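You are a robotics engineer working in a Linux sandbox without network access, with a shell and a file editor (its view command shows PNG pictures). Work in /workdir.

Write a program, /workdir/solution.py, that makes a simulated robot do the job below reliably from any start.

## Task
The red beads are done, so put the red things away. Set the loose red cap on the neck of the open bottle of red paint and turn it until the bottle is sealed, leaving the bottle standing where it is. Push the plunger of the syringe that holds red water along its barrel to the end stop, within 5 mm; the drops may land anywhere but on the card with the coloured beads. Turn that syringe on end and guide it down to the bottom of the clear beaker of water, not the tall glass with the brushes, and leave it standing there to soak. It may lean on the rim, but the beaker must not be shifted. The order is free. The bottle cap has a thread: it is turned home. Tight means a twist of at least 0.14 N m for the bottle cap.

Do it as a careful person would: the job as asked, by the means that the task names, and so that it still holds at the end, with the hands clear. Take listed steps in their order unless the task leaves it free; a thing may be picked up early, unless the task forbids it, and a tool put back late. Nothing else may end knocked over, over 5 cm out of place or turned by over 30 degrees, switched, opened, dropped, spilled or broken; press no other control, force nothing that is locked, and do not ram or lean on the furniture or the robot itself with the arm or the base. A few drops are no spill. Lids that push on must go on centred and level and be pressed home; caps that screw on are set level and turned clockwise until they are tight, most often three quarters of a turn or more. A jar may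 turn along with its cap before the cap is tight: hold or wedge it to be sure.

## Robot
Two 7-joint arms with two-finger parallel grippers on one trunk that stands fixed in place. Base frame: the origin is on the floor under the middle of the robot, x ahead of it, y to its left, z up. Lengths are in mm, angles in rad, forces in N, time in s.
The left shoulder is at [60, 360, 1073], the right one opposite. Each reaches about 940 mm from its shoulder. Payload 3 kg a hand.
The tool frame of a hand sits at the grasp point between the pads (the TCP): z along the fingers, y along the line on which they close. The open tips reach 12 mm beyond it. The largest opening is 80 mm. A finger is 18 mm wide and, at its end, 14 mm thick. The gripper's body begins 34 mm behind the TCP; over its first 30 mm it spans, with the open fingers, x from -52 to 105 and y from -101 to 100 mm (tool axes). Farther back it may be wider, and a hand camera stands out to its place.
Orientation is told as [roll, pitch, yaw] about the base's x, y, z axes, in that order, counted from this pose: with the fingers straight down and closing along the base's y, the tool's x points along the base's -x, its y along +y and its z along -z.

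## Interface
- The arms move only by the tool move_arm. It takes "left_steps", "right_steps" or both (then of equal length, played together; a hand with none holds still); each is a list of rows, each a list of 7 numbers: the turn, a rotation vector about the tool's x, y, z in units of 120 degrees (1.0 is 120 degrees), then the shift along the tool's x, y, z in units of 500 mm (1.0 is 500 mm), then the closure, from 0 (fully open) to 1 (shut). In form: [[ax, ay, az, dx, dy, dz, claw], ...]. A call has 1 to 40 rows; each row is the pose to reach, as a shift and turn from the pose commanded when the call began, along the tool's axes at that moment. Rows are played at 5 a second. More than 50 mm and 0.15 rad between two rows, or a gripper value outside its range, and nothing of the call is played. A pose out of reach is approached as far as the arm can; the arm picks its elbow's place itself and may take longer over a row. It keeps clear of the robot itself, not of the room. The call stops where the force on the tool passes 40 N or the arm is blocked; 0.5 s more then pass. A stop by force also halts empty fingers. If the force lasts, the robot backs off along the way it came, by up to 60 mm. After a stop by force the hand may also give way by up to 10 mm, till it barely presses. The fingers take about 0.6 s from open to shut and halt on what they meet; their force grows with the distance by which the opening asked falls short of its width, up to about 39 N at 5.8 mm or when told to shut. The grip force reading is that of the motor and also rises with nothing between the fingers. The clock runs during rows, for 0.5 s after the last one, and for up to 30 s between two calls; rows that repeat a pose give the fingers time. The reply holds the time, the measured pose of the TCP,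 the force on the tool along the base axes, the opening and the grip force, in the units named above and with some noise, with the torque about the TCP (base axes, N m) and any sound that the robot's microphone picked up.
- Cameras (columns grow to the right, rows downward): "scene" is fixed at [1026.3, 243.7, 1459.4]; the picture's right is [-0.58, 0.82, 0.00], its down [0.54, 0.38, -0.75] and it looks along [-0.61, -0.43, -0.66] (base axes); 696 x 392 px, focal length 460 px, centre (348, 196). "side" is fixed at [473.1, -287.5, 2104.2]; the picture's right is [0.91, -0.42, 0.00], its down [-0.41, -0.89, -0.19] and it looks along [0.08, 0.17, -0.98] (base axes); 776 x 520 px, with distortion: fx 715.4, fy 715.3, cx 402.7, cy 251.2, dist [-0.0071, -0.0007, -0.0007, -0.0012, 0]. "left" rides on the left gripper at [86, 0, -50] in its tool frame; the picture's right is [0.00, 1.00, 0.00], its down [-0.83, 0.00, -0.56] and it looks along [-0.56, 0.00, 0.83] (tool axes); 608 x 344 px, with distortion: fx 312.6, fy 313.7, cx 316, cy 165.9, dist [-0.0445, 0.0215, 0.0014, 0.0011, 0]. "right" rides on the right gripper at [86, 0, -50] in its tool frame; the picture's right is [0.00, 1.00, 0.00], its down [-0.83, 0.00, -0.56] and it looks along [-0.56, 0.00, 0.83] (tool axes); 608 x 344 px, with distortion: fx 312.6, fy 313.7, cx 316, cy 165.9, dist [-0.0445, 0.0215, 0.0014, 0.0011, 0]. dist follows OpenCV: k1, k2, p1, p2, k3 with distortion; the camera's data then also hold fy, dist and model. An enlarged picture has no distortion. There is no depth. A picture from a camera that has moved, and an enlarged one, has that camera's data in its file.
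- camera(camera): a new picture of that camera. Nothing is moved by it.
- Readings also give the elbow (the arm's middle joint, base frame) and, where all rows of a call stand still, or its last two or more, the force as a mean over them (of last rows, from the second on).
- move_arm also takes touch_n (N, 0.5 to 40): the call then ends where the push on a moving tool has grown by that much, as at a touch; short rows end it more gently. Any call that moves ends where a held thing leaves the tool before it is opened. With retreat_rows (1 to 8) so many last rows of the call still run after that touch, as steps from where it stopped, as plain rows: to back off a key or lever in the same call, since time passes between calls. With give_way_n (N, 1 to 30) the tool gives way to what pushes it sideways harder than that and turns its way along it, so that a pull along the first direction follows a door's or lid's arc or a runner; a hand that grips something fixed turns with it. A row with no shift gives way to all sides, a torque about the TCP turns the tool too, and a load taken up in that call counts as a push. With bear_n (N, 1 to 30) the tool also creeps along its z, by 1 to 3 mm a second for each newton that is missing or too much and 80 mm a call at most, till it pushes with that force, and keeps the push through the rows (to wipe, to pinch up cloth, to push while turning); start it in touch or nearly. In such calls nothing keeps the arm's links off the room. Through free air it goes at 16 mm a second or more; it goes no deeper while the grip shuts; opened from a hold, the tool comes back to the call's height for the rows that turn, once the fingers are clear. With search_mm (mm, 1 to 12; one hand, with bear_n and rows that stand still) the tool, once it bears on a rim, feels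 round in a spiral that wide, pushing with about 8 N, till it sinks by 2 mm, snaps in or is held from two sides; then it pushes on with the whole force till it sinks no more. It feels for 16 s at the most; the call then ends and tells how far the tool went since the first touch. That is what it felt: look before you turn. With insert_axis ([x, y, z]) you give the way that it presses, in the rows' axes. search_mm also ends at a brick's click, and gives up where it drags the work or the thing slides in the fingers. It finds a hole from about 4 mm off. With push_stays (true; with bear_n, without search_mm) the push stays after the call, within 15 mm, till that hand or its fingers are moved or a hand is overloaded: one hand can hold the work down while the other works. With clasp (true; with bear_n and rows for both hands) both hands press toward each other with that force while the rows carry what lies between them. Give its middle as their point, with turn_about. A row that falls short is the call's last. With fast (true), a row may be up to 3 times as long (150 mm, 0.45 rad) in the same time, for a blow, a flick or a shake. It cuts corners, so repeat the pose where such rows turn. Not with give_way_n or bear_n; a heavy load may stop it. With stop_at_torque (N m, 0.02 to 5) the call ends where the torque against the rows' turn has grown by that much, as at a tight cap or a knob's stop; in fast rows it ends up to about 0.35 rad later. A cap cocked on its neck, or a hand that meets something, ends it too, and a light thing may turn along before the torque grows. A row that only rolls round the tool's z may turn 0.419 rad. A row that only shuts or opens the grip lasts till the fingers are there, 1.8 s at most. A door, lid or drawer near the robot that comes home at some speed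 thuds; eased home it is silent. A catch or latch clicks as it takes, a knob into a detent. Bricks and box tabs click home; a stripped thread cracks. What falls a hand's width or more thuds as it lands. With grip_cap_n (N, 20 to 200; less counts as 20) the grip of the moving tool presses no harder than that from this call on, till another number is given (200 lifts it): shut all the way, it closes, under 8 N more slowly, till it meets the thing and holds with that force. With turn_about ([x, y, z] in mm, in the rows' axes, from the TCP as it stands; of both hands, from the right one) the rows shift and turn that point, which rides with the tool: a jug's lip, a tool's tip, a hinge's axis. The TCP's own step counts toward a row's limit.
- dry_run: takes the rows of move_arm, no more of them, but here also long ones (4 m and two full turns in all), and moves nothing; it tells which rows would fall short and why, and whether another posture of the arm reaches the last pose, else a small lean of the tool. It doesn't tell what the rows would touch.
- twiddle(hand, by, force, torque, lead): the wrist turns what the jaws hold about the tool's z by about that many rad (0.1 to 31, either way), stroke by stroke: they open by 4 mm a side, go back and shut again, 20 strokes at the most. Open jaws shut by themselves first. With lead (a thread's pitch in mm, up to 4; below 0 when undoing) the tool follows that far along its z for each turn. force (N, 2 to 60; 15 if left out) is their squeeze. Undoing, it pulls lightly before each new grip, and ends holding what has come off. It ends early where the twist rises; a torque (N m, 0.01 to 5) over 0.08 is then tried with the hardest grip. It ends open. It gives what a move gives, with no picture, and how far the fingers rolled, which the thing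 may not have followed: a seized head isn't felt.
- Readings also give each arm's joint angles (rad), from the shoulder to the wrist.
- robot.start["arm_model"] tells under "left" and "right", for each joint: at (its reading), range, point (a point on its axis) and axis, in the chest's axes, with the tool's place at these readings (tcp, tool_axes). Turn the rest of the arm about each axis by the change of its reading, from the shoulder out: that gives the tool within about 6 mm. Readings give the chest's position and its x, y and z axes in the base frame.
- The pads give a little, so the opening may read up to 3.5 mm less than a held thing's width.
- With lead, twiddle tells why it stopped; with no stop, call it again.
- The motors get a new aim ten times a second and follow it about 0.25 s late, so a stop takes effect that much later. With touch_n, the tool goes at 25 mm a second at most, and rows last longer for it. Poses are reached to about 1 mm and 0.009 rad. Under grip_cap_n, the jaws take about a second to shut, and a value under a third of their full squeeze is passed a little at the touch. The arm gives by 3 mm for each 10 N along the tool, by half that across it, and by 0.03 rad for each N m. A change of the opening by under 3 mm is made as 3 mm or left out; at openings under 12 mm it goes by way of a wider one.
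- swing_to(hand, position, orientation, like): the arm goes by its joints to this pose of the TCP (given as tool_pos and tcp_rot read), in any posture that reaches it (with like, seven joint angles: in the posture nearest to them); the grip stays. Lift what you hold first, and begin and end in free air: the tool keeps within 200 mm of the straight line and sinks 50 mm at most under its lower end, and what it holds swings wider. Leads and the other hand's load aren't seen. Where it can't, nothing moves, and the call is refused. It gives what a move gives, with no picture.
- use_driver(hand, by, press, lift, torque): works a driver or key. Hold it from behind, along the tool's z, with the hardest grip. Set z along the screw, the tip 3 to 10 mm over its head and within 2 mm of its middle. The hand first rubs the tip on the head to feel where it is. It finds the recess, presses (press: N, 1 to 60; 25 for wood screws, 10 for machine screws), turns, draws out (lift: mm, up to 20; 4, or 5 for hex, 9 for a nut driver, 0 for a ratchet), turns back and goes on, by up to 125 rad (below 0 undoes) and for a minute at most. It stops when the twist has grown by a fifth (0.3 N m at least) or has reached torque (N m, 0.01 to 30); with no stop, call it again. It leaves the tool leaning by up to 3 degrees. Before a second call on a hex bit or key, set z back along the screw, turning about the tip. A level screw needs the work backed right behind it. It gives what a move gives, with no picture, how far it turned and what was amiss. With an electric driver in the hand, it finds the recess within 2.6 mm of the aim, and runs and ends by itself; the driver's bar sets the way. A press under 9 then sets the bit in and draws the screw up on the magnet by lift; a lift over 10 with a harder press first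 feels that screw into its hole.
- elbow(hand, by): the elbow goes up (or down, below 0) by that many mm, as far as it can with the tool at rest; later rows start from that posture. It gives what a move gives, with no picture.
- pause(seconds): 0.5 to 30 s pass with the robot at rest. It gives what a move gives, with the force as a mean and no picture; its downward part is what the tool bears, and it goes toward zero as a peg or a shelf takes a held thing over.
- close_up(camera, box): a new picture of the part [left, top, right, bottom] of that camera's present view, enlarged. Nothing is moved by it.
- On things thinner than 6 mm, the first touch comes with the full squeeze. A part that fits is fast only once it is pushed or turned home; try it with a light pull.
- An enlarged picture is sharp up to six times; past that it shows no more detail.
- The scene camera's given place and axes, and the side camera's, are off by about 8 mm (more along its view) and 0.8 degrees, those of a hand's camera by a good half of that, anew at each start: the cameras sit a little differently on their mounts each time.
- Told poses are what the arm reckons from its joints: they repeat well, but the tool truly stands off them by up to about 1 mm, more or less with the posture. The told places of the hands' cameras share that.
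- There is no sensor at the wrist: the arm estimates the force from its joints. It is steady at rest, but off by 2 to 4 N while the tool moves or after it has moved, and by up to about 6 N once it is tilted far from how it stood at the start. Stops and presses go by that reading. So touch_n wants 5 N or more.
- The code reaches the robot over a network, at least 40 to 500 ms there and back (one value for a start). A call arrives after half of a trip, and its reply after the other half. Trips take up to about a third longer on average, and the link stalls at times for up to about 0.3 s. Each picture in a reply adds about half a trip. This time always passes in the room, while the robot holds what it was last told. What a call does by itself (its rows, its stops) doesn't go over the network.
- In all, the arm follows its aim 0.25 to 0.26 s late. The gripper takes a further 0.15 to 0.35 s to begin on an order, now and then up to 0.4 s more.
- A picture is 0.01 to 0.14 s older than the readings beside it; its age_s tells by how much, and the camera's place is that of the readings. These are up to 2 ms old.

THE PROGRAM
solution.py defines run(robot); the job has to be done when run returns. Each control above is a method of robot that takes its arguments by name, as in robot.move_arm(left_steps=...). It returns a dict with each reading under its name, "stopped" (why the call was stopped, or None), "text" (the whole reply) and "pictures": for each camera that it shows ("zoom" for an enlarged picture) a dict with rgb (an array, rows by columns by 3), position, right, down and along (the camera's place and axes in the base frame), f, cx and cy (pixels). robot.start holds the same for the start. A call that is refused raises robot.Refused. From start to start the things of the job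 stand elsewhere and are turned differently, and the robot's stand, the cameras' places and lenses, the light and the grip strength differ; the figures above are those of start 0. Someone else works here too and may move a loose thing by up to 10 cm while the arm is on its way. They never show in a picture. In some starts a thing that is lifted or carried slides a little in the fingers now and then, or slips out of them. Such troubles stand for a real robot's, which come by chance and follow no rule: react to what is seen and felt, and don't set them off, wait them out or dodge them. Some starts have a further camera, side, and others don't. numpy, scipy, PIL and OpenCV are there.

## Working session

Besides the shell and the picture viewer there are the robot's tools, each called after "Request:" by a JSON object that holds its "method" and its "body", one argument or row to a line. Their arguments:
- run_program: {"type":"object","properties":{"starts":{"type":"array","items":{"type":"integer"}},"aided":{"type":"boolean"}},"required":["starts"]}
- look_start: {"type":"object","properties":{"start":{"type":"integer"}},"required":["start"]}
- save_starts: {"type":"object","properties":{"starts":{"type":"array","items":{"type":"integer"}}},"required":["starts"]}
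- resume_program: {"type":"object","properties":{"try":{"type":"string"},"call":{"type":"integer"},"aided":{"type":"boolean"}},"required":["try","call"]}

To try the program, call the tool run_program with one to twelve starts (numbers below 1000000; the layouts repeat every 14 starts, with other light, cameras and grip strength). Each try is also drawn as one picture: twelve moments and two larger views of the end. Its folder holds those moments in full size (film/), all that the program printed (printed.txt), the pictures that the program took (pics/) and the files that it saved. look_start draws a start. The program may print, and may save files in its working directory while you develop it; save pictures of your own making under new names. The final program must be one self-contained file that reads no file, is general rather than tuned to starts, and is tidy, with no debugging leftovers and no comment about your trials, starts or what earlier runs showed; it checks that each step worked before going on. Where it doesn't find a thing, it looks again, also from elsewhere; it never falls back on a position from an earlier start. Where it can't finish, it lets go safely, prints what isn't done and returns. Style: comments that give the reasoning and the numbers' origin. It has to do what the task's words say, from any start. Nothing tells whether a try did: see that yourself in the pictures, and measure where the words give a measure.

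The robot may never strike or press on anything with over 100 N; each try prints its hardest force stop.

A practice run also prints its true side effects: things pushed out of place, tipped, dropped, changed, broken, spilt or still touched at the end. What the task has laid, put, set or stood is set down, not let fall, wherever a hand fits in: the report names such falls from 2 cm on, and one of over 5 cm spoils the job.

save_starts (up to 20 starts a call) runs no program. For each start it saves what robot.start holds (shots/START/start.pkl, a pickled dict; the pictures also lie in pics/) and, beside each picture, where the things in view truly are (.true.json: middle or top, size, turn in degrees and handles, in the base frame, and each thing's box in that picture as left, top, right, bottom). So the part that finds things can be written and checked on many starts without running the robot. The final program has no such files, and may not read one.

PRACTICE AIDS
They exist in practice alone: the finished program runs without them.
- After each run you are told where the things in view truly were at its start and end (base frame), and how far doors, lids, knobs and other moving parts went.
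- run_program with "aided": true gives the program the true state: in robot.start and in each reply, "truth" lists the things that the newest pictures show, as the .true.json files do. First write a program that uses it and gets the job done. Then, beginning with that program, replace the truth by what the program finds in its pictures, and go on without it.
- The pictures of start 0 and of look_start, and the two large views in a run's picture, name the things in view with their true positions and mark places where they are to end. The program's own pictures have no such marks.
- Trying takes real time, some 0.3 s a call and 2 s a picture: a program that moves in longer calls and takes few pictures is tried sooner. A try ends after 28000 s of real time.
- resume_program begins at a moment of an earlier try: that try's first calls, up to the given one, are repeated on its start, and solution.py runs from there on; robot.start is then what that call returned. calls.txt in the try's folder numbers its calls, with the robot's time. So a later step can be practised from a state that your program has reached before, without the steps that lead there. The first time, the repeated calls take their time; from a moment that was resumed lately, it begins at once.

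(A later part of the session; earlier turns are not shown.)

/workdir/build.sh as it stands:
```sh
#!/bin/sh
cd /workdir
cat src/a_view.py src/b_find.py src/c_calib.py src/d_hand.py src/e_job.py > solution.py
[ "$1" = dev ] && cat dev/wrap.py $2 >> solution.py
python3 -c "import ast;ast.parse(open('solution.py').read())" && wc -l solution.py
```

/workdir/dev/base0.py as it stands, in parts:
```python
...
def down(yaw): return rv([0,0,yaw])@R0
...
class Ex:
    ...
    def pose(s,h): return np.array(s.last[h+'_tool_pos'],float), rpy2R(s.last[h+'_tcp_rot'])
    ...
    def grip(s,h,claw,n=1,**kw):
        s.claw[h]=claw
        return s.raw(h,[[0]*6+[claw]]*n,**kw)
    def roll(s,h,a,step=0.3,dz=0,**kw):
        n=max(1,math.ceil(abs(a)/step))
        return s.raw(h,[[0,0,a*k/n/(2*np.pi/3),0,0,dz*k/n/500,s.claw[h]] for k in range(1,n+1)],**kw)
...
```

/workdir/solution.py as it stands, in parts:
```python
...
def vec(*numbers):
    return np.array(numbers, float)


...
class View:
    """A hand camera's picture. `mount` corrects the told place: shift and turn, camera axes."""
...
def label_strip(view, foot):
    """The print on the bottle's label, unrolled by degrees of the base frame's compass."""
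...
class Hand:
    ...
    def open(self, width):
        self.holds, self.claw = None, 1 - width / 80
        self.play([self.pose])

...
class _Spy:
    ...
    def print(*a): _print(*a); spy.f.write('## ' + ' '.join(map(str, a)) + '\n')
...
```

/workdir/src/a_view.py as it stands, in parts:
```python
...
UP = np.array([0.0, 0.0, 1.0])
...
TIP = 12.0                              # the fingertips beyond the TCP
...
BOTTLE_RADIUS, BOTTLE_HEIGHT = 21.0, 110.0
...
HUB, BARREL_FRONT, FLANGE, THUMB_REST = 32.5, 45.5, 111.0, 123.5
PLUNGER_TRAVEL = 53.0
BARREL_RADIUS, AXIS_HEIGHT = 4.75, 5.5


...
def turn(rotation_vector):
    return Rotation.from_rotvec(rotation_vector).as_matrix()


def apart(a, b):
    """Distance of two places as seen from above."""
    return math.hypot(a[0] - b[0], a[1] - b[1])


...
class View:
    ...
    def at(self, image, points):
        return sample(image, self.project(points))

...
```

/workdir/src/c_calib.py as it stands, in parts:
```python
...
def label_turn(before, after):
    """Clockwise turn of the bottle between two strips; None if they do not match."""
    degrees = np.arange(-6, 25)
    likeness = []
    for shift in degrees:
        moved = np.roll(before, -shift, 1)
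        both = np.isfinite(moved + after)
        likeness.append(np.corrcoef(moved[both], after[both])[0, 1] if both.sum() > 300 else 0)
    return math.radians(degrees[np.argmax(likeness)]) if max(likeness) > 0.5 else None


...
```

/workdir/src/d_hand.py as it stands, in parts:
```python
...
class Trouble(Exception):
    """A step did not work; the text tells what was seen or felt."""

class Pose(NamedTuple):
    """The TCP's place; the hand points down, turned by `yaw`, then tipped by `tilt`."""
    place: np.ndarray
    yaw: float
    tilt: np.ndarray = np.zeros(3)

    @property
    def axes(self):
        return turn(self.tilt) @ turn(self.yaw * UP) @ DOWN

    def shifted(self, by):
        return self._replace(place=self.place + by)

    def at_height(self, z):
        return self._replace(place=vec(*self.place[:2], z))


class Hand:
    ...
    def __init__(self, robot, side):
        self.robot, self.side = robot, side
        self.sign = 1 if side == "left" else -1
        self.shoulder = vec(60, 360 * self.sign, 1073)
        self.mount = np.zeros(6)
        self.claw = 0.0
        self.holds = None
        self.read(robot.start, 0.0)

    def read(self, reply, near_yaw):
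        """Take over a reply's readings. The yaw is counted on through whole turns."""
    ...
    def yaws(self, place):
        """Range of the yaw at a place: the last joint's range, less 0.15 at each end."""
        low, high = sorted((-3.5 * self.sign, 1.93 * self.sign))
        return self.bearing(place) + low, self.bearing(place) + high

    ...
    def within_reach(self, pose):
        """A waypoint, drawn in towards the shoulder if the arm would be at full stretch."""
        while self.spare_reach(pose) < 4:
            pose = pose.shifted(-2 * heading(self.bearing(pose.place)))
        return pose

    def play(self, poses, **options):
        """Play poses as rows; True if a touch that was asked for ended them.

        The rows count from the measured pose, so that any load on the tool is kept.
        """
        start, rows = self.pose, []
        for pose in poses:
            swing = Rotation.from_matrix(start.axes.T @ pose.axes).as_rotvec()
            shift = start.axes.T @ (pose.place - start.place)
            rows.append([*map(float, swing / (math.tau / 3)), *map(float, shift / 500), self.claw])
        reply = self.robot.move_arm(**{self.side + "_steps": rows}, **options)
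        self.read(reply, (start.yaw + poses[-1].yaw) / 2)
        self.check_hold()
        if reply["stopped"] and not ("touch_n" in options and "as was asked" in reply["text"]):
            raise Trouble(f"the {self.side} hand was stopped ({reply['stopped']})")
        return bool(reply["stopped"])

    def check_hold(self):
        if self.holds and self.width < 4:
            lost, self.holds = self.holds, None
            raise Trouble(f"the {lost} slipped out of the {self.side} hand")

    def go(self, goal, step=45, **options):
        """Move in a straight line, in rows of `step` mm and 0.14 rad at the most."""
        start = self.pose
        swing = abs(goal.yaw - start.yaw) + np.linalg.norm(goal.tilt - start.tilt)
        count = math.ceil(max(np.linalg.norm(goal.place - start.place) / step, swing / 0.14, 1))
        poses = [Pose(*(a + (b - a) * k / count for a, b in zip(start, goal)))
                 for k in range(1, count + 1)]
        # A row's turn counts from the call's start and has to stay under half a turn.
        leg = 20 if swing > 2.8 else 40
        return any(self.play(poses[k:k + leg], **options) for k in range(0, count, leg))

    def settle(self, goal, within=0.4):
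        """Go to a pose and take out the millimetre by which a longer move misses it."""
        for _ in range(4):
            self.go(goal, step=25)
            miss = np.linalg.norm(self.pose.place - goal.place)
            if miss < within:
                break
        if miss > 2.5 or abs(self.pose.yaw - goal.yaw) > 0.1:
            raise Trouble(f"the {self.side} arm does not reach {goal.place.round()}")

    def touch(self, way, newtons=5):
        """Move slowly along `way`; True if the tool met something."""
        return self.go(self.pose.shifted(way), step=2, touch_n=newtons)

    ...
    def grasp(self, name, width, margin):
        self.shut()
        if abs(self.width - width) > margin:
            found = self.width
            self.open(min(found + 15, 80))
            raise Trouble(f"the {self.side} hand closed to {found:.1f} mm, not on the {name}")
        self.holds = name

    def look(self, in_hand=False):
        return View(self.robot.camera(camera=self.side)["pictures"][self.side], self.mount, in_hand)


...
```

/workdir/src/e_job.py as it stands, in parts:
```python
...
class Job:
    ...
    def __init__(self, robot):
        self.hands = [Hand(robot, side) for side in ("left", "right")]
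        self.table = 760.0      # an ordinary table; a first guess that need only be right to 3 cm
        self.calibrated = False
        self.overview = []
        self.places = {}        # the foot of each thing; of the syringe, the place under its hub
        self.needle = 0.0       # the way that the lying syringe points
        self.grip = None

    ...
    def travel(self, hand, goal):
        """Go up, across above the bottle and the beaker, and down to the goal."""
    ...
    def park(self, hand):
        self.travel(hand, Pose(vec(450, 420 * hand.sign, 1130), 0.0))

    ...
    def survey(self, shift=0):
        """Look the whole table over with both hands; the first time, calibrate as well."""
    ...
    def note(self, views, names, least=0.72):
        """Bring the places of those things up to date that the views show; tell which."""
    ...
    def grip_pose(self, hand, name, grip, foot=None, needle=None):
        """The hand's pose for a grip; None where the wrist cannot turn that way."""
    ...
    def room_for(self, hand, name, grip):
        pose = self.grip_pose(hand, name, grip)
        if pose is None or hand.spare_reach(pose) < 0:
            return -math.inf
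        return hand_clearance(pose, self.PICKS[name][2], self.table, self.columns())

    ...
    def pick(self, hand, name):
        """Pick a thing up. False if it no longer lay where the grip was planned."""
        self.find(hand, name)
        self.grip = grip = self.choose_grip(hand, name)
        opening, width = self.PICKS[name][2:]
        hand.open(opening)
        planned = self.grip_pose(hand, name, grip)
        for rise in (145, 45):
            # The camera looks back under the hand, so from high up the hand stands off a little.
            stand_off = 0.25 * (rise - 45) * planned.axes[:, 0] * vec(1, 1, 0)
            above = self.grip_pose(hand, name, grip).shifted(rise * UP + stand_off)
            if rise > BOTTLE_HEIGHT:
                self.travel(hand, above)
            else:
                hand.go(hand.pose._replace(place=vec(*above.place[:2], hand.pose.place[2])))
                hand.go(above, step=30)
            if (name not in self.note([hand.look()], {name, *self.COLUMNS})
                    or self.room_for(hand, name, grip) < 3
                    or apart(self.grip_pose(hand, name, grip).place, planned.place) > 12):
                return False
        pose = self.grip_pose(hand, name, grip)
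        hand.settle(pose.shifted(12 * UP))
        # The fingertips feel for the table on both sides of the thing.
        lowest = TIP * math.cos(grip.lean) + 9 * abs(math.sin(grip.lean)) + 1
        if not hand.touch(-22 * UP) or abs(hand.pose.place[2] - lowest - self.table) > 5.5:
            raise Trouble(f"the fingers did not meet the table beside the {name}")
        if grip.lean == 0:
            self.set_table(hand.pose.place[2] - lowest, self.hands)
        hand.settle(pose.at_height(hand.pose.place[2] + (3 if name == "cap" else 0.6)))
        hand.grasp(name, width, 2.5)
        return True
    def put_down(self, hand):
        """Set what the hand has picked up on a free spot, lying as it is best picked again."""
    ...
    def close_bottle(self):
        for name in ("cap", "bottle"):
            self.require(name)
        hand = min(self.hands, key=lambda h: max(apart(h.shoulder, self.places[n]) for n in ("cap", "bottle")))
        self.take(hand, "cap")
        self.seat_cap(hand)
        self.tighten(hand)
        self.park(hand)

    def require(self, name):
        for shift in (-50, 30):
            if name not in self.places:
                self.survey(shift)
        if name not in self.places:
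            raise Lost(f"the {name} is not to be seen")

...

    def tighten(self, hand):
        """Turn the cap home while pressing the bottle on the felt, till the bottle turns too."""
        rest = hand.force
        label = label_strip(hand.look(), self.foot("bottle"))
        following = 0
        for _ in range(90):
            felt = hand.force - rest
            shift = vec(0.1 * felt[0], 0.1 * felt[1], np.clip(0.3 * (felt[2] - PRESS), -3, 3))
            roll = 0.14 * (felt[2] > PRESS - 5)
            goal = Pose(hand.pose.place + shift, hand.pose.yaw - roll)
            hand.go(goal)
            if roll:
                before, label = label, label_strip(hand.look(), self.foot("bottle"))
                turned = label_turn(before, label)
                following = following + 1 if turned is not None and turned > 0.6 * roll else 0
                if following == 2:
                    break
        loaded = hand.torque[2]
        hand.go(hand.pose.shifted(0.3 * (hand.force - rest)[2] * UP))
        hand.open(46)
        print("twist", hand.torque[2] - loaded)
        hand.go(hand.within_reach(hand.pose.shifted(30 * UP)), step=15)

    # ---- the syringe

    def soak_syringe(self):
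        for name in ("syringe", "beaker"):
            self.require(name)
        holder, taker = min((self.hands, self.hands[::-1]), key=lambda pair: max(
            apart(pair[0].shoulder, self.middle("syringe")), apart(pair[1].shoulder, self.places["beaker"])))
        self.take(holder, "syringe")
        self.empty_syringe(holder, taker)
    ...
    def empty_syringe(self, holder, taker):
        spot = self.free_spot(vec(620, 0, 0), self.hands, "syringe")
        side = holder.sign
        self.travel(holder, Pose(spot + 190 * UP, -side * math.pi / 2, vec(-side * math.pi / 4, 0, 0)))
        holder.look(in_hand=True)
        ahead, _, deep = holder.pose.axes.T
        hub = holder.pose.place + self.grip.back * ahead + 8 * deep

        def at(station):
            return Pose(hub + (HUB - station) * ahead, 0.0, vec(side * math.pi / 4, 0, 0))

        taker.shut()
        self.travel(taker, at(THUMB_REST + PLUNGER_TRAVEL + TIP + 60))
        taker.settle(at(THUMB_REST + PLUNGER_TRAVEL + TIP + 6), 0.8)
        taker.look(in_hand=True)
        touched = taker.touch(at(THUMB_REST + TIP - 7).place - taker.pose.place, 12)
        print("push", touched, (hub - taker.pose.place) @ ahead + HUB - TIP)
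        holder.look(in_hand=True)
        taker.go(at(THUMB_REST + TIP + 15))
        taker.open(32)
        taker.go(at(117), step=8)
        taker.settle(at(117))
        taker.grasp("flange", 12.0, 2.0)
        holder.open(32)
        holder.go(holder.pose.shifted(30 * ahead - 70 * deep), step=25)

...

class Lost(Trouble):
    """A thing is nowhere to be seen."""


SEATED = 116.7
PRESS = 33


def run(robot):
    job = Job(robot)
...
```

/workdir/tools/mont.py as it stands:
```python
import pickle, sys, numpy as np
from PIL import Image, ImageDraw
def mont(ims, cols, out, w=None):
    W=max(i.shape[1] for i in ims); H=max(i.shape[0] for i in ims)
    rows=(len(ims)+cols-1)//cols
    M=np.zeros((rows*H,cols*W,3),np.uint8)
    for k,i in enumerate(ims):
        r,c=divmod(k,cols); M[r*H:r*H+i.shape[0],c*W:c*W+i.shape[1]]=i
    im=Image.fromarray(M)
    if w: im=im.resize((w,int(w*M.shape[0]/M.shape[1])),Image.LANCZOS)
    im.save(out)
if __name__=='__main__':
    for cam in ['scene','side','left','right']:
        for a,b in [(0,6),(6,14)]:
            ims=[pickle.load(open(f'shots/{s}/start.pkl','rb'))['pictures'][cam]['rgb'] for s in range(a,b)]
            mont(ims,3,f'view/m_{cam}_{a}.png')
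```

```bash
cd /workdir && cat > dev/t_label.py <<'EOF'
import pickle, sys, numpy as np
sys.path.insert(0,'/workdir'); sys.path.insert(0,'/workdir/tools')
from solution import *
from mont import mont
ims=[]
for r in sys.argv[1:]:
    S=[s for s in pickle.load(open(r+'/shots.pkl','rb')) if 'tighten' in s['where']]
    prev=None; out=[]; acc=np.zeros((29,360)); cnt=np.zeros((29,360))
    foot=vec(S[0]['pos'][0],S[0]['pos'][1],S[0]['table'])
    for s in S:
        v=View(s['pic'],s['mount']); st=label_strip(v,foot)
        if prev is not None:
            L=[]
            for sh in range(-6,25):
                m=np.roll(prev[0],-sh,1); b=np.isfinite(m+st)
                L.append(np.corrcoef(m[b],st[b])[0,1] if b.sum()>300 else 0)
            out.append(f"{np.argmax(L)-6}/{prev[1]-s['T']['bot'][3]}:{max(L):.2f}")
        prev=(st,s['T']['bot'][3])
        if s['T']['bot'][3]-S[0]['T']['bot'][3] in (-1,0,1):
            acc+=np.nan_to_num(st); cnt+=np.isfinite(st)
    print(r,' '.join(out))
    im=np.clip(128+200*acc/np.maximum(cnt,1),0,255).astype(np.uint8)[::-1]
    ims.append(cv2.resize(np.dstack([im]*3),None,fx=3,fy=4))
mont(ims,1,'view/labels.png')
EOF
python3 dev/t_label.py runs/011_start0 runs/011_start2 runs/011_start9 runs/011_start10
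```

```text
runs/011_start0 1/0:0.96 0/0:0.94 -1/0:0.95 1/0:0.96 0/1:0.98 -1/0:0.96 -1/0:0.90 -1/0:0.94 0/0:0.89 0/0:0.79 0/0:0.80 -1/0:0.83 -1/0:0.82 0/0:0.78 -1/0:0.78 0/0:0.81 0/0:0.84 -1/0:0.84 -1/0:0.92 0/0:0.90 0/0:0.96 0/0:0.96 -1/0:0.92 0/0:0.96 0/0:0.92 -1/0:0.93 1/0:0.94 -1/0:0.89 1/0:0.88 0/1:0.88 0/0:0.92 1/0:0.96 2/2:0.97 8/8:0.94 7/7:0.92
runs/011_start2 1/0:0.67 0/0:0.96 -1/0:0.92 0/0:0.92 0/0:0.96 -1/1:0.97 0/0:0.94 -1/0:0.95 0/0:0.96 0/0:0.94 0/0:0.93 -1/0:0.93 -1/0:0.84 0/0:0.80 0/0:0.77 0/0:0.82 0/0:0.73 -1/0:0.81 0/0:0.84 0/0:0.73 -1/0:0.76 0/0:0.82 0/0:0.85 0/0:0.92 -2/0:0.87 0/0:0.92 0/1:0.89 0/0:0.88 -1/0:0.91 0/0:0.86 0/0:0.91 1/1:0.84 1/3:0.76 10/7:0.75 8/7:0.85
runs/011_start9 1/0:0.90 -1/0:0.76 0/0:0.85 0/0:0.86 -1/1:0.83 0/0:0.81 0/0:0.81 -1/0:0.79 -2/0:0.68 0/0:0.81 -1/0:0.77 0/0:0.93 -1/0:0.91 -2/0:0.95 0/0:0.96 -2/0:0.93 0/0:0.94 -1/0:0.94 -1/0:0.95 0/0:0.91 0/0:0.98 -1/0:0.96 0/0:0.98 0/0:0.95 0/0:0.97 0/0:0.89 1/0:0.93 0/0:0.91 1/0:0.96 1/1:0.94 2/0:0.88 1/0:0.74 4/2:0.67
runs/011_start10 0/0:0.80 0/0:0.85 -2/0:0.77 -1/0:0.76 -2/0:0.79 0/0:0.89 -2/0:0.82 0/0:0.90 -1/1:0.87 -1/0:0.93 0/0:0.91 0/0:0.89 0/0:0.89 0/0:0.93 0/0:0.90 0/0:1.00 1/0:0.91 0/0:0.94 0/0:0.94 0/0:0.94 0/0:0.98 0/0:0.94 1/0:0.96 -1/0:0.90 1/0:0.95 0/1:0.85 -1/0:0.92 0/0:0.92 0/0:0.94 1/0:0.93 -1/0:0.92 1/0:0.82 -1/0:0.77 1/0:0.79 0/1:0.75 6/3:0.30 2/4:0.59
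```

View /workdir/view/labels.png

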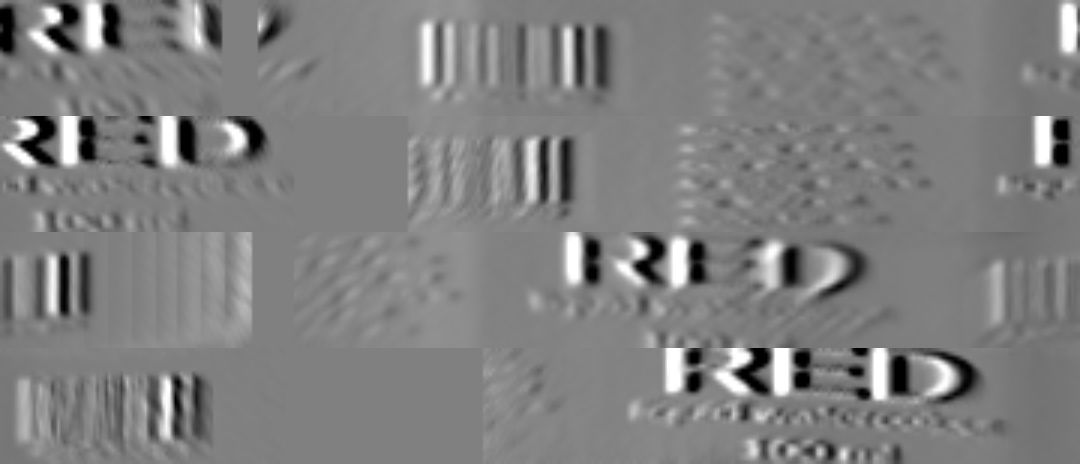

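```bash
cd /workdir && tools/lg runs/011_start10 | grep -v "look cam" | cut -c1-430 | sed -n '49,58p;93,100p'; tools/lg runs/011_start9 | grep -v "look cam" | grep tighten | tail -8 | cut -c1-200
```

```text
67 tighten r [837.2,-151.2,875.0] [0.002,0.002,-2.524] F[-0.9,-0.3,5.1] Tz0.05 w26.6 cap(838,-151,869,109,0)
68 tighten r [837.3,-151.2,874.9] [0.0,0.004,-2.524] F[-2.5,-0.8,9.6] Tz0.05 w26.6 cap(838,-151,868,109,0)
69 tighten r [837.3,-151.2,874.9] [0.002,0.005,-2.524] F[-2.2,-1.3,14.3] Tz0.06 w26.6 
70 tighten r [838.1,-150.6,875.0] [-0.001,0.003,-2.526] F[-1.6,-0.3,17.9] Tz0.05 w26.6 cap(839,-150,868,109,0)
71 tighten r [838.5,-150.5,875.0] [0.0,0.007,-2.526] F[-2.7,-1.1,23.4] Tz0.05 w26.6 bot(839,-150,815,1,1) cap(839,-150,868,109,1)
72 tighten r [838.3,-150.8,874.0] [0.0,-0.001,-2.522] F[-3.1,-1.0,25.5] Tz-0.03 w26.9 bot(839,-151,815,1,0) cap(839,-150,869,110,0)
73 tighten r [838.3,-150.8,873.9] [0.0,-0.001,-2.521] F[-3.7,-1.0,27.6] Tz0.0 w26.6 cap(839,-151,868,110,0)
74 tighten r [838.1,-150.9,873.8] [0.0,0.002,-2.52] F[-3.4,0.0,29.8] Tz0.02 w26.6 
75 tighten r [838.3,-150.6,873.7] [0.0,0.0,-2.658] F[-2.9,-2.7,31.6] Tz0.03 w26.6 cap(839,-150,868,102,0)
77 tighten r [838.4,-150.5,873.6] [0.001,0.002,-2.8] F[-3.9,-1.0,31.7] Tz0.02 w26.6 cap(839,-150,868,94,0)
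147 tighten r [838.3,-151.0,870.7] [0.002,0.002,-0.988] F[-1.8,-1.3,34.5] Tz0.18 w26.6 bot(838,-150,815,-9,0) cap(838,-150,866,-162,0)
149 tighten r [839.5,-151.5,870.7] [-0.002,0.0,-1.025] F[-0.9,0.2,3.4] Tz-0.1 w26.6 stopped in row 2 (right hand): the force on the tool passed its limit at 40 N (the readings are from after the stop); the commanded pose is now the measured one stops so far: 1,the hardest at 40 N | stopped in row 2 (right hand): the force on the tool passed its limit at 40 N (the readings are from after the stop); the commanded pose is now the
## the right hand was stopped (stopped in row 2 (right hand): the force on the tool passed its limit at 40 N (the readings are from after the stop); the commanded pose is now the measured one)
150 take>pick>find>travel r [831.3,-153.2,917.8] [-0.002,0.0,-1.025] F[1.2,-0.4,-1.9] Tz-0.13 w26.6 stops so far: 1,the hardest at 40 N bot(831,-153,862,-11,0) cap(831,-153,913,-164,0)
151 take>pick>find>travel r [495.1,-222.5,1030.7] [0.0,0.002,0.298] F[0.9,-1.1,-1.3] Tz-0.01 w26.6 stops so far: 1,the hardest at 40 N bot(494,-223,975,65,0) cap(494,-223,1026,-88,0)
153 take>pick>find>travel r [541.3,-275.3,1029.6] [0.002,-0.005,1.202] F[-0.1,-0.4,-0.8] Tz-0.1 w26.6 stops so far: 1,the hardest at 40 N bot(541,-276,974,117,0) cap(541,-276,1024,-36,0)
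155 take>pick>find>travel r [503.6,-154.7,1028.3] [-0.004,0.0,-0.586] F[0.9,-0.5,-1.7] Tz-0.01 w26.6 stops so far: 1,the hardest at 40 N bot(503,-155,973,14,0) cap(503,-154,1023,-139,0)
157 take>pick>find>survey>travel l [480.8,240.2,1099.2] [0.005,0.003,-0.002] F[0.5,1.0,1.0] Tz0.02 w79.9 stops so far: 1,the hardest at 40 N
138 tighten r [640.7,-289.9,871.6] [-0.002,0.002,-0.436] F[-0.8,0.7,34.2] Tz0.02 w26.8 cap(641,-290,866,-86,0)
140 tighten r [640.8,-289.8,871.5] [0.0,-0.002,-0.579] F[0.4,0.5,33.9] Tz0.03 w26.8 bot(641,-290,815,-33,0) cap(641,-290,866,-94,0)
142 tighten r [640.9,-289.8,871.4] [0.0,0.002,-0.721] F[-0.7,1.3,34.0] Tz0.06 w26.8 cap(641,-290,866,-102,0)
144 tighten r [640.9,-289.7,871.3] [0.0,0.0,-0.852] F[-0.1,1.0,32.0] Tz0.14 w26.8 cap(641,-290,866,-110,0)
146 tighten r [641.0,-289.2,871.1] [0.002,0.0,-0.992] F[-3.7,2.1,34.6] Tz0.16 w26.8 bot(641,-289,815,-35,0) cap(641,-289,866,-118,0)
148 tighten r [640.6,-289.6,871.3] [0.001,-0.002,-0.997] F[3.4,2.7,13.9] Tz-0.02 w26.8 bot(641,-290,815,-35,0) cap(641,-290,866,-118,0)
149 tighten>open r [640.4,-289.7,871.2] [-0.001,0.0,-0.997] F[-0.9,1.4,-0.5] Tz-0.03 w45.8 
150 tighten r [636.8,-290.7,893.0] [-0.012,0.01,-0.997] F[-0.7,-0.1,-0.6] Tz-0.12 w45.8 
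```

```bash
cd /workdir && python3 - <<'EOF'
import re
p='src/d_hand.py'; s=open(p).read()
s=s.replace('''class Pose(NamedTuple):''','''class Lost(Trouble):
    """A thing is nowhere to be seen."""


class Blocked(Trouble):
    """The robot stopped a move by itself."""


class Pose(NamedTuple):''')
s=s.replace('''        self.holds = None
        self.read(robot.start, 0.0)
''','''        self.holds = None       # "cap", "syringe" or, of the syringe, "flange"
        self.dropped = None
        self.partner = self
        self.read(robot.start, 0.0)
''')
old=s[s.index('        reply = self.robot.move_arm('):s.index('    def go(self, goal')]
new='''        try:
            reply = self.robot.move_arm(**{self.side + "_steps": rows}, **options)
        except self.robot.Refused as refusal:
            raise Trouble(f"a move of the {self.side} hand was refused ({refusal})") from None
        self.partner.read(reply, self.partner.pose.yaw)
        self.read(reply, (start.yaw + poses[-1].yaw) / 2)
        for hand in (self, self.partner):
            if hand.holds and hand.width < 4:
                hand.dropped, hand.holds = hand.holds, None
                raise Trouble(f"the {hand.dropped} slipped out of the {hand.side} hand")
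        if reply["stopped"] and not ("touch_n" in options and "as was asked" in reply["text"]):
            raise Blocked(reply["stopped"])
        return bool(reply["stopped"])

'''
s=s.replace(old,new)
old=s[s.index('    def settle('):s.index('    def touch(')]
new='''    def settle(self, goal, within=0.6):
        """Go to a pose and take out the millimetre by which a longer move misses it."""
        self.go(goal, step=25)
        for _ in range(4):
            if np.linalg.norm(self.pose.place - goal.place) < within:
                break
            # Only half the way: the joints' play makes a whole correction overshoot.
            self.go(self.pose.towards(goal, 0.5))
        if np.linalg.norm(self.pose.place - goal.place) > 2.5 or abs(self.pose.yaw - goal.yaw) > 0.1:
            raise Trouble(f"the {self.side} arm does not reach {goal.place.round()}")

'''
s=s.replace(old,new)
s=s.replace('''        poses = [Pose(*(a + (b - a) * k / count for a, b in zip(start, goal)))
                 for k in range(1, count + 1)]
''','''        poses = [start.towards(goal, k / count) for k in range(1, count + 1)]
''')
s=s.replace('''    def at_height(self, z):''','''    def towards(self, goal, share):
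        return Pose(*(a + (b - a) * share for a, b in zip(self, goal)))

    def at_height(self, z):''')
open(p,'w').write(s)

p='src/c_calib.py'; s=open(p).read()
s=s.replace("degrees = np.arange(-6, 25)","degrees = np.arange(-4, 17)")
open(p,'w').write(s)

p='src/a_view.py'; s=open(p).read()
s=s.replace('''BARREL_RADIUS, AXIS_HEIGHT = 4.75, 5.5
''','''AXIS_HEIGHT = 5.5
SEATED = 116.7
PRESS = 33
''')
open(p,'w').write(s)

p='src/e_job.py'; s=open(p).read()
s=s.replace('''        self.table = 760.0 ''','''        self.hands[0].partner, self.hands[1].partner = self.hands[::-1]
        self.table = 760.0 ''')
old=s[s.index('        for rise in (145, 45):'):s.index('        pose = self.grip_pose(hand, name, grip)\n        hand.settle')]
new='''        for rise in (145, 45) if grip.fit else (145,):
            # The camera looks back under the hand, so from high up the hand stands off a little.
            above = Pose(self.grip_pose(hand, name, grip).place + rise * UP, planned.yaw)
            if rise > BOTTLE_HEIGHT:
                self.travel(hand, above.shifted(25 * above.axes[:, 0]))
            else:
                hand.descend(above)
            if (name not in self.note([hand.look()], {name, *self.COLUMNS})
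                    or self.room_for(hand, name, grip) < 3
                    or apart(self.grip_pose(hand, name, grip).place, planned.place) > 12):
                return False
'''
s=s.replace(old,new)
s=s.replace('''        hand.settle(pose.shifted(12 * UP))
''','''        if not grip.fit:
            hand.descend(pose.shifted(35 * UP))
        hand.settle(pose.shifted(12 * UP))
''')
old=s[s.index('        self.tighten(hand)\n'):s.index('    def require(')]
new='''        self.tighten(hand)
        self.park(hand)

'''
s=s.replace(old,new)
old=s[s.index('    def tighten('):s.index('    # ---- the syringe')]
new='''    def press(self, hand, rest, newtons, roll=0.0):
        """A step towards pressing straight down with that force, turning by `roll`."""
        felt = hand.force - rest
        # The arm gives by 0.3 mm a newton along the tool and by half that across it.
        shift = vec(*(0.1 * felt[:2]), np.clip(0.3 * (felt[2] - newtons), -3, 3))
        hand.go(hand.pose._replace(place=hand.pose.place + shift, yaw=hand.pose.yaw + roll))

    def release_cap(self, hand, rest, turn_back):
        """Take the load off, turn the bottle back to how it stood, and let go."""
        for _ in range(8):
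            if (hand.force - rest)[2] > 3:
                self.press(hand, rest, 0)
        if turn_back:
            hand.go(hand.pose._replace(yaw=hand.pose.yaw + turn_back))
        hand.open(self.PICKS["cap"][2])

    def stroke(self, hand, rest, force):
        """Turn the cap as far as the wrist goes. Tells its turn on the thread, and if it is home."""
        start, label = hand.pose, label_strip(hand.look(), self.foot("bottle"))
        last_yaw = hand.yaws(start.place)[0]
        dragged, following = 0.0, 0
        try:
            for _ in range(70):
                if following == 3 or hand.pose.yaw < last_yaw + 0.2 or hand.pose.place[2] < self.table + SEATED - 7:
                    break
                yaw, pressed = hand.pose.yaw, (hand.force - rest)[2] > force - 4
                try:
                    self.press(hand, rest, force, -0.2 * pressed)
                except Blocked:
                    force = max(force - 1, 30)
                rolled = yaw - hand.pose.yaw
                if rolled > 0.1:
                    before, label = label, label_strip(hand.look(), self.foot("bottle"))
                    turned = label_turn(before, label) or 0.0
                    dragged += turned * (turned > 0.05)
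                    following = following + 1 if turned > 0.7 * rolled and (hand.force - rest)[2] > force - 4 else 0
            return start.yaw - hand.pose.yaw - dragged, following == 3
        finally:
            self.release_cap(hand, rest, dragged)

    def tighten(self, hand):
        """Turn the cap home while pressing the bottle on the felt, till the bottle turns too."""
        rest, threaded = hand.force, 0.0
        for _ in range(4):
            turned, home = self.stroke(hand, rest, PRESS)
            threaded += turned
            if home:
                break
            self.regrip(hand, threaded)
        print("threaded", round(math.degrees(threaded)), home)
        hand.go(hand.within_reach(hand.pose.shifted(40 * UP)), step=15)
        hand.look()
        if not home or threaded < 2.5:
            raise Trouble("the cap did not come tight")

    def regrip(self, hand, threaded):
        """Wind the open hand back round the cap, which has sunk by 3 mm a turn."""
        place = vec(*hand.pose.place[:2], self.table + SEATED - 3 * threaded / math.tau)
        hand.settle(Pose(place, hand.pose.yaw))
        hand.settle(Pose(place, hand.yaws(place)[1]))
        hand.grasp("cap", self.PICKS["cap"][3], 2.5)

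'''
s=s.replace(old,new)
s=s.replace('''at(THUMB_REST + TIP - 7).place - taker.pose.place, 12)''','''at(THUMB_REST + TIP - 14).place - taker.pose.place, 10)''')
s=s.replace('''        print("push", touched, (hub - taker.pose.place) @ ahead + HUB - TIP)
''','''        print("push", touched, round((holder.pose.place - taker.pose.place) @ ahead + self.grip.back + HUB - TIP, 1))
''')
s=s.replace('''        taker.settle(at(117))
''','''        taker.settle(at(117), 1.2)
''')
s=s[:s.index('class Lost(Trouble)')].rstrip()+'''

    # ---- after a trouble

    def clear_hands(self):
        """Set down what the hands hold and take them out of the way, an empty hand first."""
        for hand in sorted(self.hands, key=lambda h: h.holds is not None):
            if hand.dropped:
                self.places["cap" if hand.dropped == "cap" else "syringe"] = hand.pose.place[:2]
                hand.dropped = None
            if hand.holds:
                self.put_down(hand)
            elif hand.pose.place[2] < 1050:
                hand.go(hand.within_reach(hand.pose.shifted(-40 * hand.pose.axes[:, 2])), step=20)
            self.park(hand)

    def attempt(self, step):
        """Do a step, beginning it anew after each trouble; True if it was done."""
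        for _ in range(6):
            try:
                step()
                return True
            except Lost as trouble:
                print(trouble)
                break
            except Trouble as trouble:
                print(trouble)
                self.clear_hands()
        return False


def run(robot):
    job = Job(robot)
    job.survey()
    for step in (job.close_bottle, job.soak_syringe):
        job.attempt(step)
'''
open(p,'w').write(s)
p='src/d_hand.py'; s=open(p).read()
s=s.replace('''    def settle(''','''    def descend(self, goal):
        """Across first, then straight down."""
        self.go(goal.at_height(self.pose.place[2]))
        self.go(goal, step=30)

    def settle(''')
open(p,'w').write(s)
EOF
cat > dev/x_torque.py <<'EOF'

# experiment: mean twist while the pressed bottle is dragged round, against the same turns in free air
_tighten = Job.tighten
def tighten(self, hand):
    _tighten(self, hand)
    place = vec(*self.places['bottle'], self.table + SEATED - 2.2)
    y0 = hand.yaws(place)[1]
    hand.settle(Pose(place + 30 * UP, y0))
    hand.settle(Pose(place, y0))
    free = []
    for k in range(26):
        hand.go(hand.pose._replace(yaw=hand.pose.yaw - 0.2)); free.append(hand.torque[2])
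    hand.settle(Pose(place, y0))
    hand.grasp('cap', 26.7, 2.5)
    rest = hand.force; load = []; F = []
    for k in range(60):
        pressed = (hand.force - rest)[2] > PRESS - 4
        try: self.press(hand, rest, PRESS, -0.2 * pressed)
        except Blocked: continue
        if pressed: load.append(hand.torque[2]); F.append((hand.force - rest)[2])
        if len(load) == 26: break
    print('free', np.mean(free).round(3), np.std(free).round(3), 'load', np.mean(load).round(3), np.std(load).round(3), 'F', np.mean(F).round(1))
    self.release_cap(hand, rest, 0)
    hand.go(hand.within_reach(hand.pose.shifted(40 * UP)), step=15)
Job.tighten = tighten
Job.soak_syringe = lambda self: None
EOF
./build.sh dev dev/x_torque.py
```

```text
1055 solution.py
```

Request:
{"method": "run_program", "body": {
  "starts": [10,21,23,26],
  "aided": true
}}

```text
start 10: the program ran to its end; ended at 260 s after 252 calls; force stops 0; side effects: none; picture: runs/012_start10/film.png
truly, at the start (base frame, mm): bottle of red watercolour middle [837.0, -151.0, 815.0], turned 1.0 degrees; blue-hub syringe plunger middle [650.0, -44.0, 767.0], slid to 30.6 (shut 0.0, open 53.0); blue-hub syringe middle [650.0, -106.0, 765.0], turned 0.0 degrees; lab beaker middle [600.0, 356.0, 807.0], turned 94.0 degrees; bottle cap middle [570.0, -200.0, 768.0], turned -90.0 degrees; green-hub syringe middle [769.0, -294.0, 765.0], turned 176.0 degrees; green-hub syringe plunger middle [767.0, -326.0, 766.0], slid to -0.0 (shut 0.0, open 53.0); needle guard middle [803.0, -260.0, 765.0], turned -177.0 degrees; yellow-hub syringe middle [805.0, -299.0, 765.0], turned -177.0 degrees; yellow-hub syringe plunger middle [808.0, -356.0, 767.0], slid to 25.5 (shut 0.0, open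 53.0); needle guard middle [772.0, -469.0, 763.0], turned -20.0 degrees
truly, at the end (base frame, mm): bottle of red watercolour middle [845.0, -158.0, 815.0], turned 63.0 degrees; blue-hub syringe plunger middle [650.0, -44.0, 767.0], slid to 30.6 (shut 0.0, open 53.0); blue-hub syringe middle [650.0, -106.0, 765.0], turned 0.0 degrees; lab beaker middle [600.0, 356.0, 807.0], turned 94.0 degrees
truly, parts that move: blue-hub syringe plunger slides from 0 (shut) to 53 (open) mm: 30.6 at the start, 30.6 to 30.6 on the way, 30.6 at the end; green-hub syringe plunger slides from 0 (shut) to 53 (open) mm: -0 at the start, -0 to -0 on the way, -0 at the end; yellow-hub syringe plunger slides from 0 (shut) to 53 (open) mm: 25.5 at the start, 25.5 to 25.5 on the way, 25.5 at the end
threaded 273 True
free -0.048 0.058 load 0.085 0.048 F 32.3

start 21: the program ran to its end; ended at 235 s after 186 calls; force stops 6, the hardest at 43 N; side effects: none; picture: runs/012_start21/film.png
truly, at the start (base frame, mm): bottle of red watercolour middle [563.0, -3.0, 815.0], turned 153.0 degrees; blue-hub syringe plunger middle [700.0, 6.0, 767.0], slid to 30.6 (shut 0.0, open 53.0); blue-hub syringe middle [700.0, -56.0, 765.0], turned 0.0 degrees; lab beaker middle [645.0, 124.0, 807.0], turned 66.0 degrees; bottle cap middle [620.0, -150.0, 768.0], turned -90.0 degrees
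truly, at the end (base frame, mm): bottle of red watercolour middle [571.0, -4.0, 815.0], turned 157.0 degrees; blue-hub syringe plunger middle [700.0, 6.0, 767.0], slid to 30.6 (shut 0.0, open 53.0); blue-hub syringe middle [700.0, -56.0, 765.0], turned 0.0 degrees; lab beaker middle [645.0, 124.0, 807.0], turned 66.0 degrees; bottle cap middle [571.0, -4.0, 868.0], turned 82.0 degrees; green-hub syringe middle [819.0, -244.0, 765.0], turned 176.0 degrees; green-hub syringe plunger middle [817.0, -276.0, 766.0], slid to -0.0 (shut 0.0, open 53.0); needle guard middle [853.0, -210.0, 765.0], turned -177.0 degrees; yellow-hub syringe middle [855.0, -249.0, 765.0], turned -177.0 degrees; yellow-hub syringe plunger middle [858.0, -306.0, 767.0], slid to 25.5 (shut 0.0, open 53.0)
truly, parts that move: blue-hub syringe plunger slides from 0 (shut) to 53 (open) mm: 30.6 at the start, 30.6 to 30.6 on the way, 30.6 at the end; green-hub syringe plunger slides from 0 (shut) to 53 (open) mm: -0 at the start, -0 to -0 on the way, -0 at the end; yellow-hub syringe plunger slides from 0 (shut) to 53 (open) mm: 25.5 at the start, 25.5 to 25.5 on the way, 25.5 at the end
the right hand closed to 0.0 mm, not on the cap
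the cap is not to be seen

start 23: the program ran to its end; ended at 141 s after 84 calls; force stops 0; side effects: none; picture: runs/012_start23/film.png
truly, at the start (base frame, mm): bottle of red watercolour middle [640.0, -289.0, 815.0], turned -30.0 degrees; blue-hub syringe plunger middle [650.0, -94.0, 767.0], slid to 30.6 (shut 0.0, open 53.0); blue-hub syringe middle [650.0, -156.0, 765.0], turned 0.0 degrees; lab beaker middle [616.0, 133.0, 807.0], turned -80.0 degrees; bottle cap middle [570.0, -250.0, 768.0], turned -90.0 degrees; green-hub syringe plunger middle [767.0, -376.0, 766.0], slid to -0.0 (shut 0.0, open 53.0); green-hub syringe middle [769.0, -344.0, 765.0], turned 176.0 degrees; needle guard middle [772.0, -519.0, 763.0], turned -20.0 degrees
truly, at the end (base frame, mm): bottle of red watercolour middle [640.0, -289.0, 815.0], turned -30.0 degrees; blue-hub syringe plunger middle [650.0, -94.0, 767.0], slid to 30.6 (shut 0.0, open 53.0); blue-hub syringe middle [650.0, -156.0, 765.0], turned 0.0 degrees; lab beaker middle [616.0, 133.0, 807.0], turned -80.0 degrees; bottle cap middle [570.0, -250.0, 768.0], turned -90.0 degrees; green-hub syringe middle [769.0, -344.0, 765.0], turned 176.0 degrees; green-hub syringe plunger middle [767.0, -376.0, 766.0], slid to -0.0 (shut 0.0, open 53.0); needle guard middle [803.0, -310.0, 765.0], turned -177.0 degrees; yellow-hub syringe middle [805.0, -349.0, 765.0], turned -177.0 degrees; yellow-hub syringe plunger middle [808.0, -406.0, 767.0], slid to 25.5 (shut 0.0, open 53.0)
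truly, parts that move: blue-hub syringe plunger slides from 0 (shut) to 53 (open) mm: 30.6 at the start, 30.6 to 30.6 on the way, 30.6 at the end; green-hub syringe plunger slides from 0 (shut) to 53 (open) mm: -0 at the start, -0 to -0 on the way, -0 at the end; yellow-hub syringe plunger slides from 0 (shut) to 53 (open) mm: 25.5 at the start, 25.5 to 25.5 on the way, 25.5 at the end
the cap is not to be seen

start 26: the program ran to its end; ended at 151 s after 103 calls; force stops 0; side effects: none; picture: runs/012_start26/film.png
truly, at the start (base frame, mm): bottle of red watercolour middle [660.0, -435.0, 815.0], turned -143.0 degrees; blue-hub syringe plunger middle [650.0, -94.0, 767.0], slid to 30.6 (shut 0.0, open 53.0); blue-hub syringe middle [650.0, -156.0, 765.0], turned 0.0 degrees; lab beaker middle [556.0, 6.0, 807.0], turned -141.0 degrees; bottle cap middle [570.0, -250.0, 768.0], turned -90.0 degrees
truly, at the end (base frame, mm): bottle of red watercolour middle [660.0, -435.0, 815.0], turned -143.0 degrees; blue-hub syringe plunger middle [650.0, -94.0, 767.0], slid to 30.6 (shut 0.0, open 53.0); blue-hub syringe middle [650.0, -156.0, 765.0], turned 0.0 degrees; lab beaker middle [556.0, 6.0, 807.0], turned -141.0 degrees; bottle cap middle [575.0, -252.0, 774.0], turned -101.0 degrees; green-hub syringe middle [769.0, -344.0, 765.0], turned 176.0 degrees; green-hub syringe plunger middle [767.0, -376.0, 766.0], slid to -0.0 (shut 0.0, open 53.0); needle guard middle [803.0, -310.0, 765.0], turned -177.0 degrees; yellow-hub syringe middle [805.0, -349.0, 765.0], turned -177.0 degrees; yellow-hub syringe plunger middle [808.0, -406.0, 767.0], slid to 25.5 (shut 0.0, open 53.0)
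truly, parts that move: blue-hub syringe plunger slides from 0 (shut) to 53 (open) mm: 30.6 at the start, 30.6 to 30.6 on the way, 30.6 at the end; green-hub syringe plunger slides from 0 (shut) to 53 (open) mm: -0 at the start, -0 to -0 on the way, -0 at the end; yellow-hub syringe plunger slides from 0 (shut) to 53 (open) mm: 25.5 at the start, 25.5 to 25.5 on the way, 25.5 at the end
the cap slipped out of the right hand
the cap is not to be seen
```

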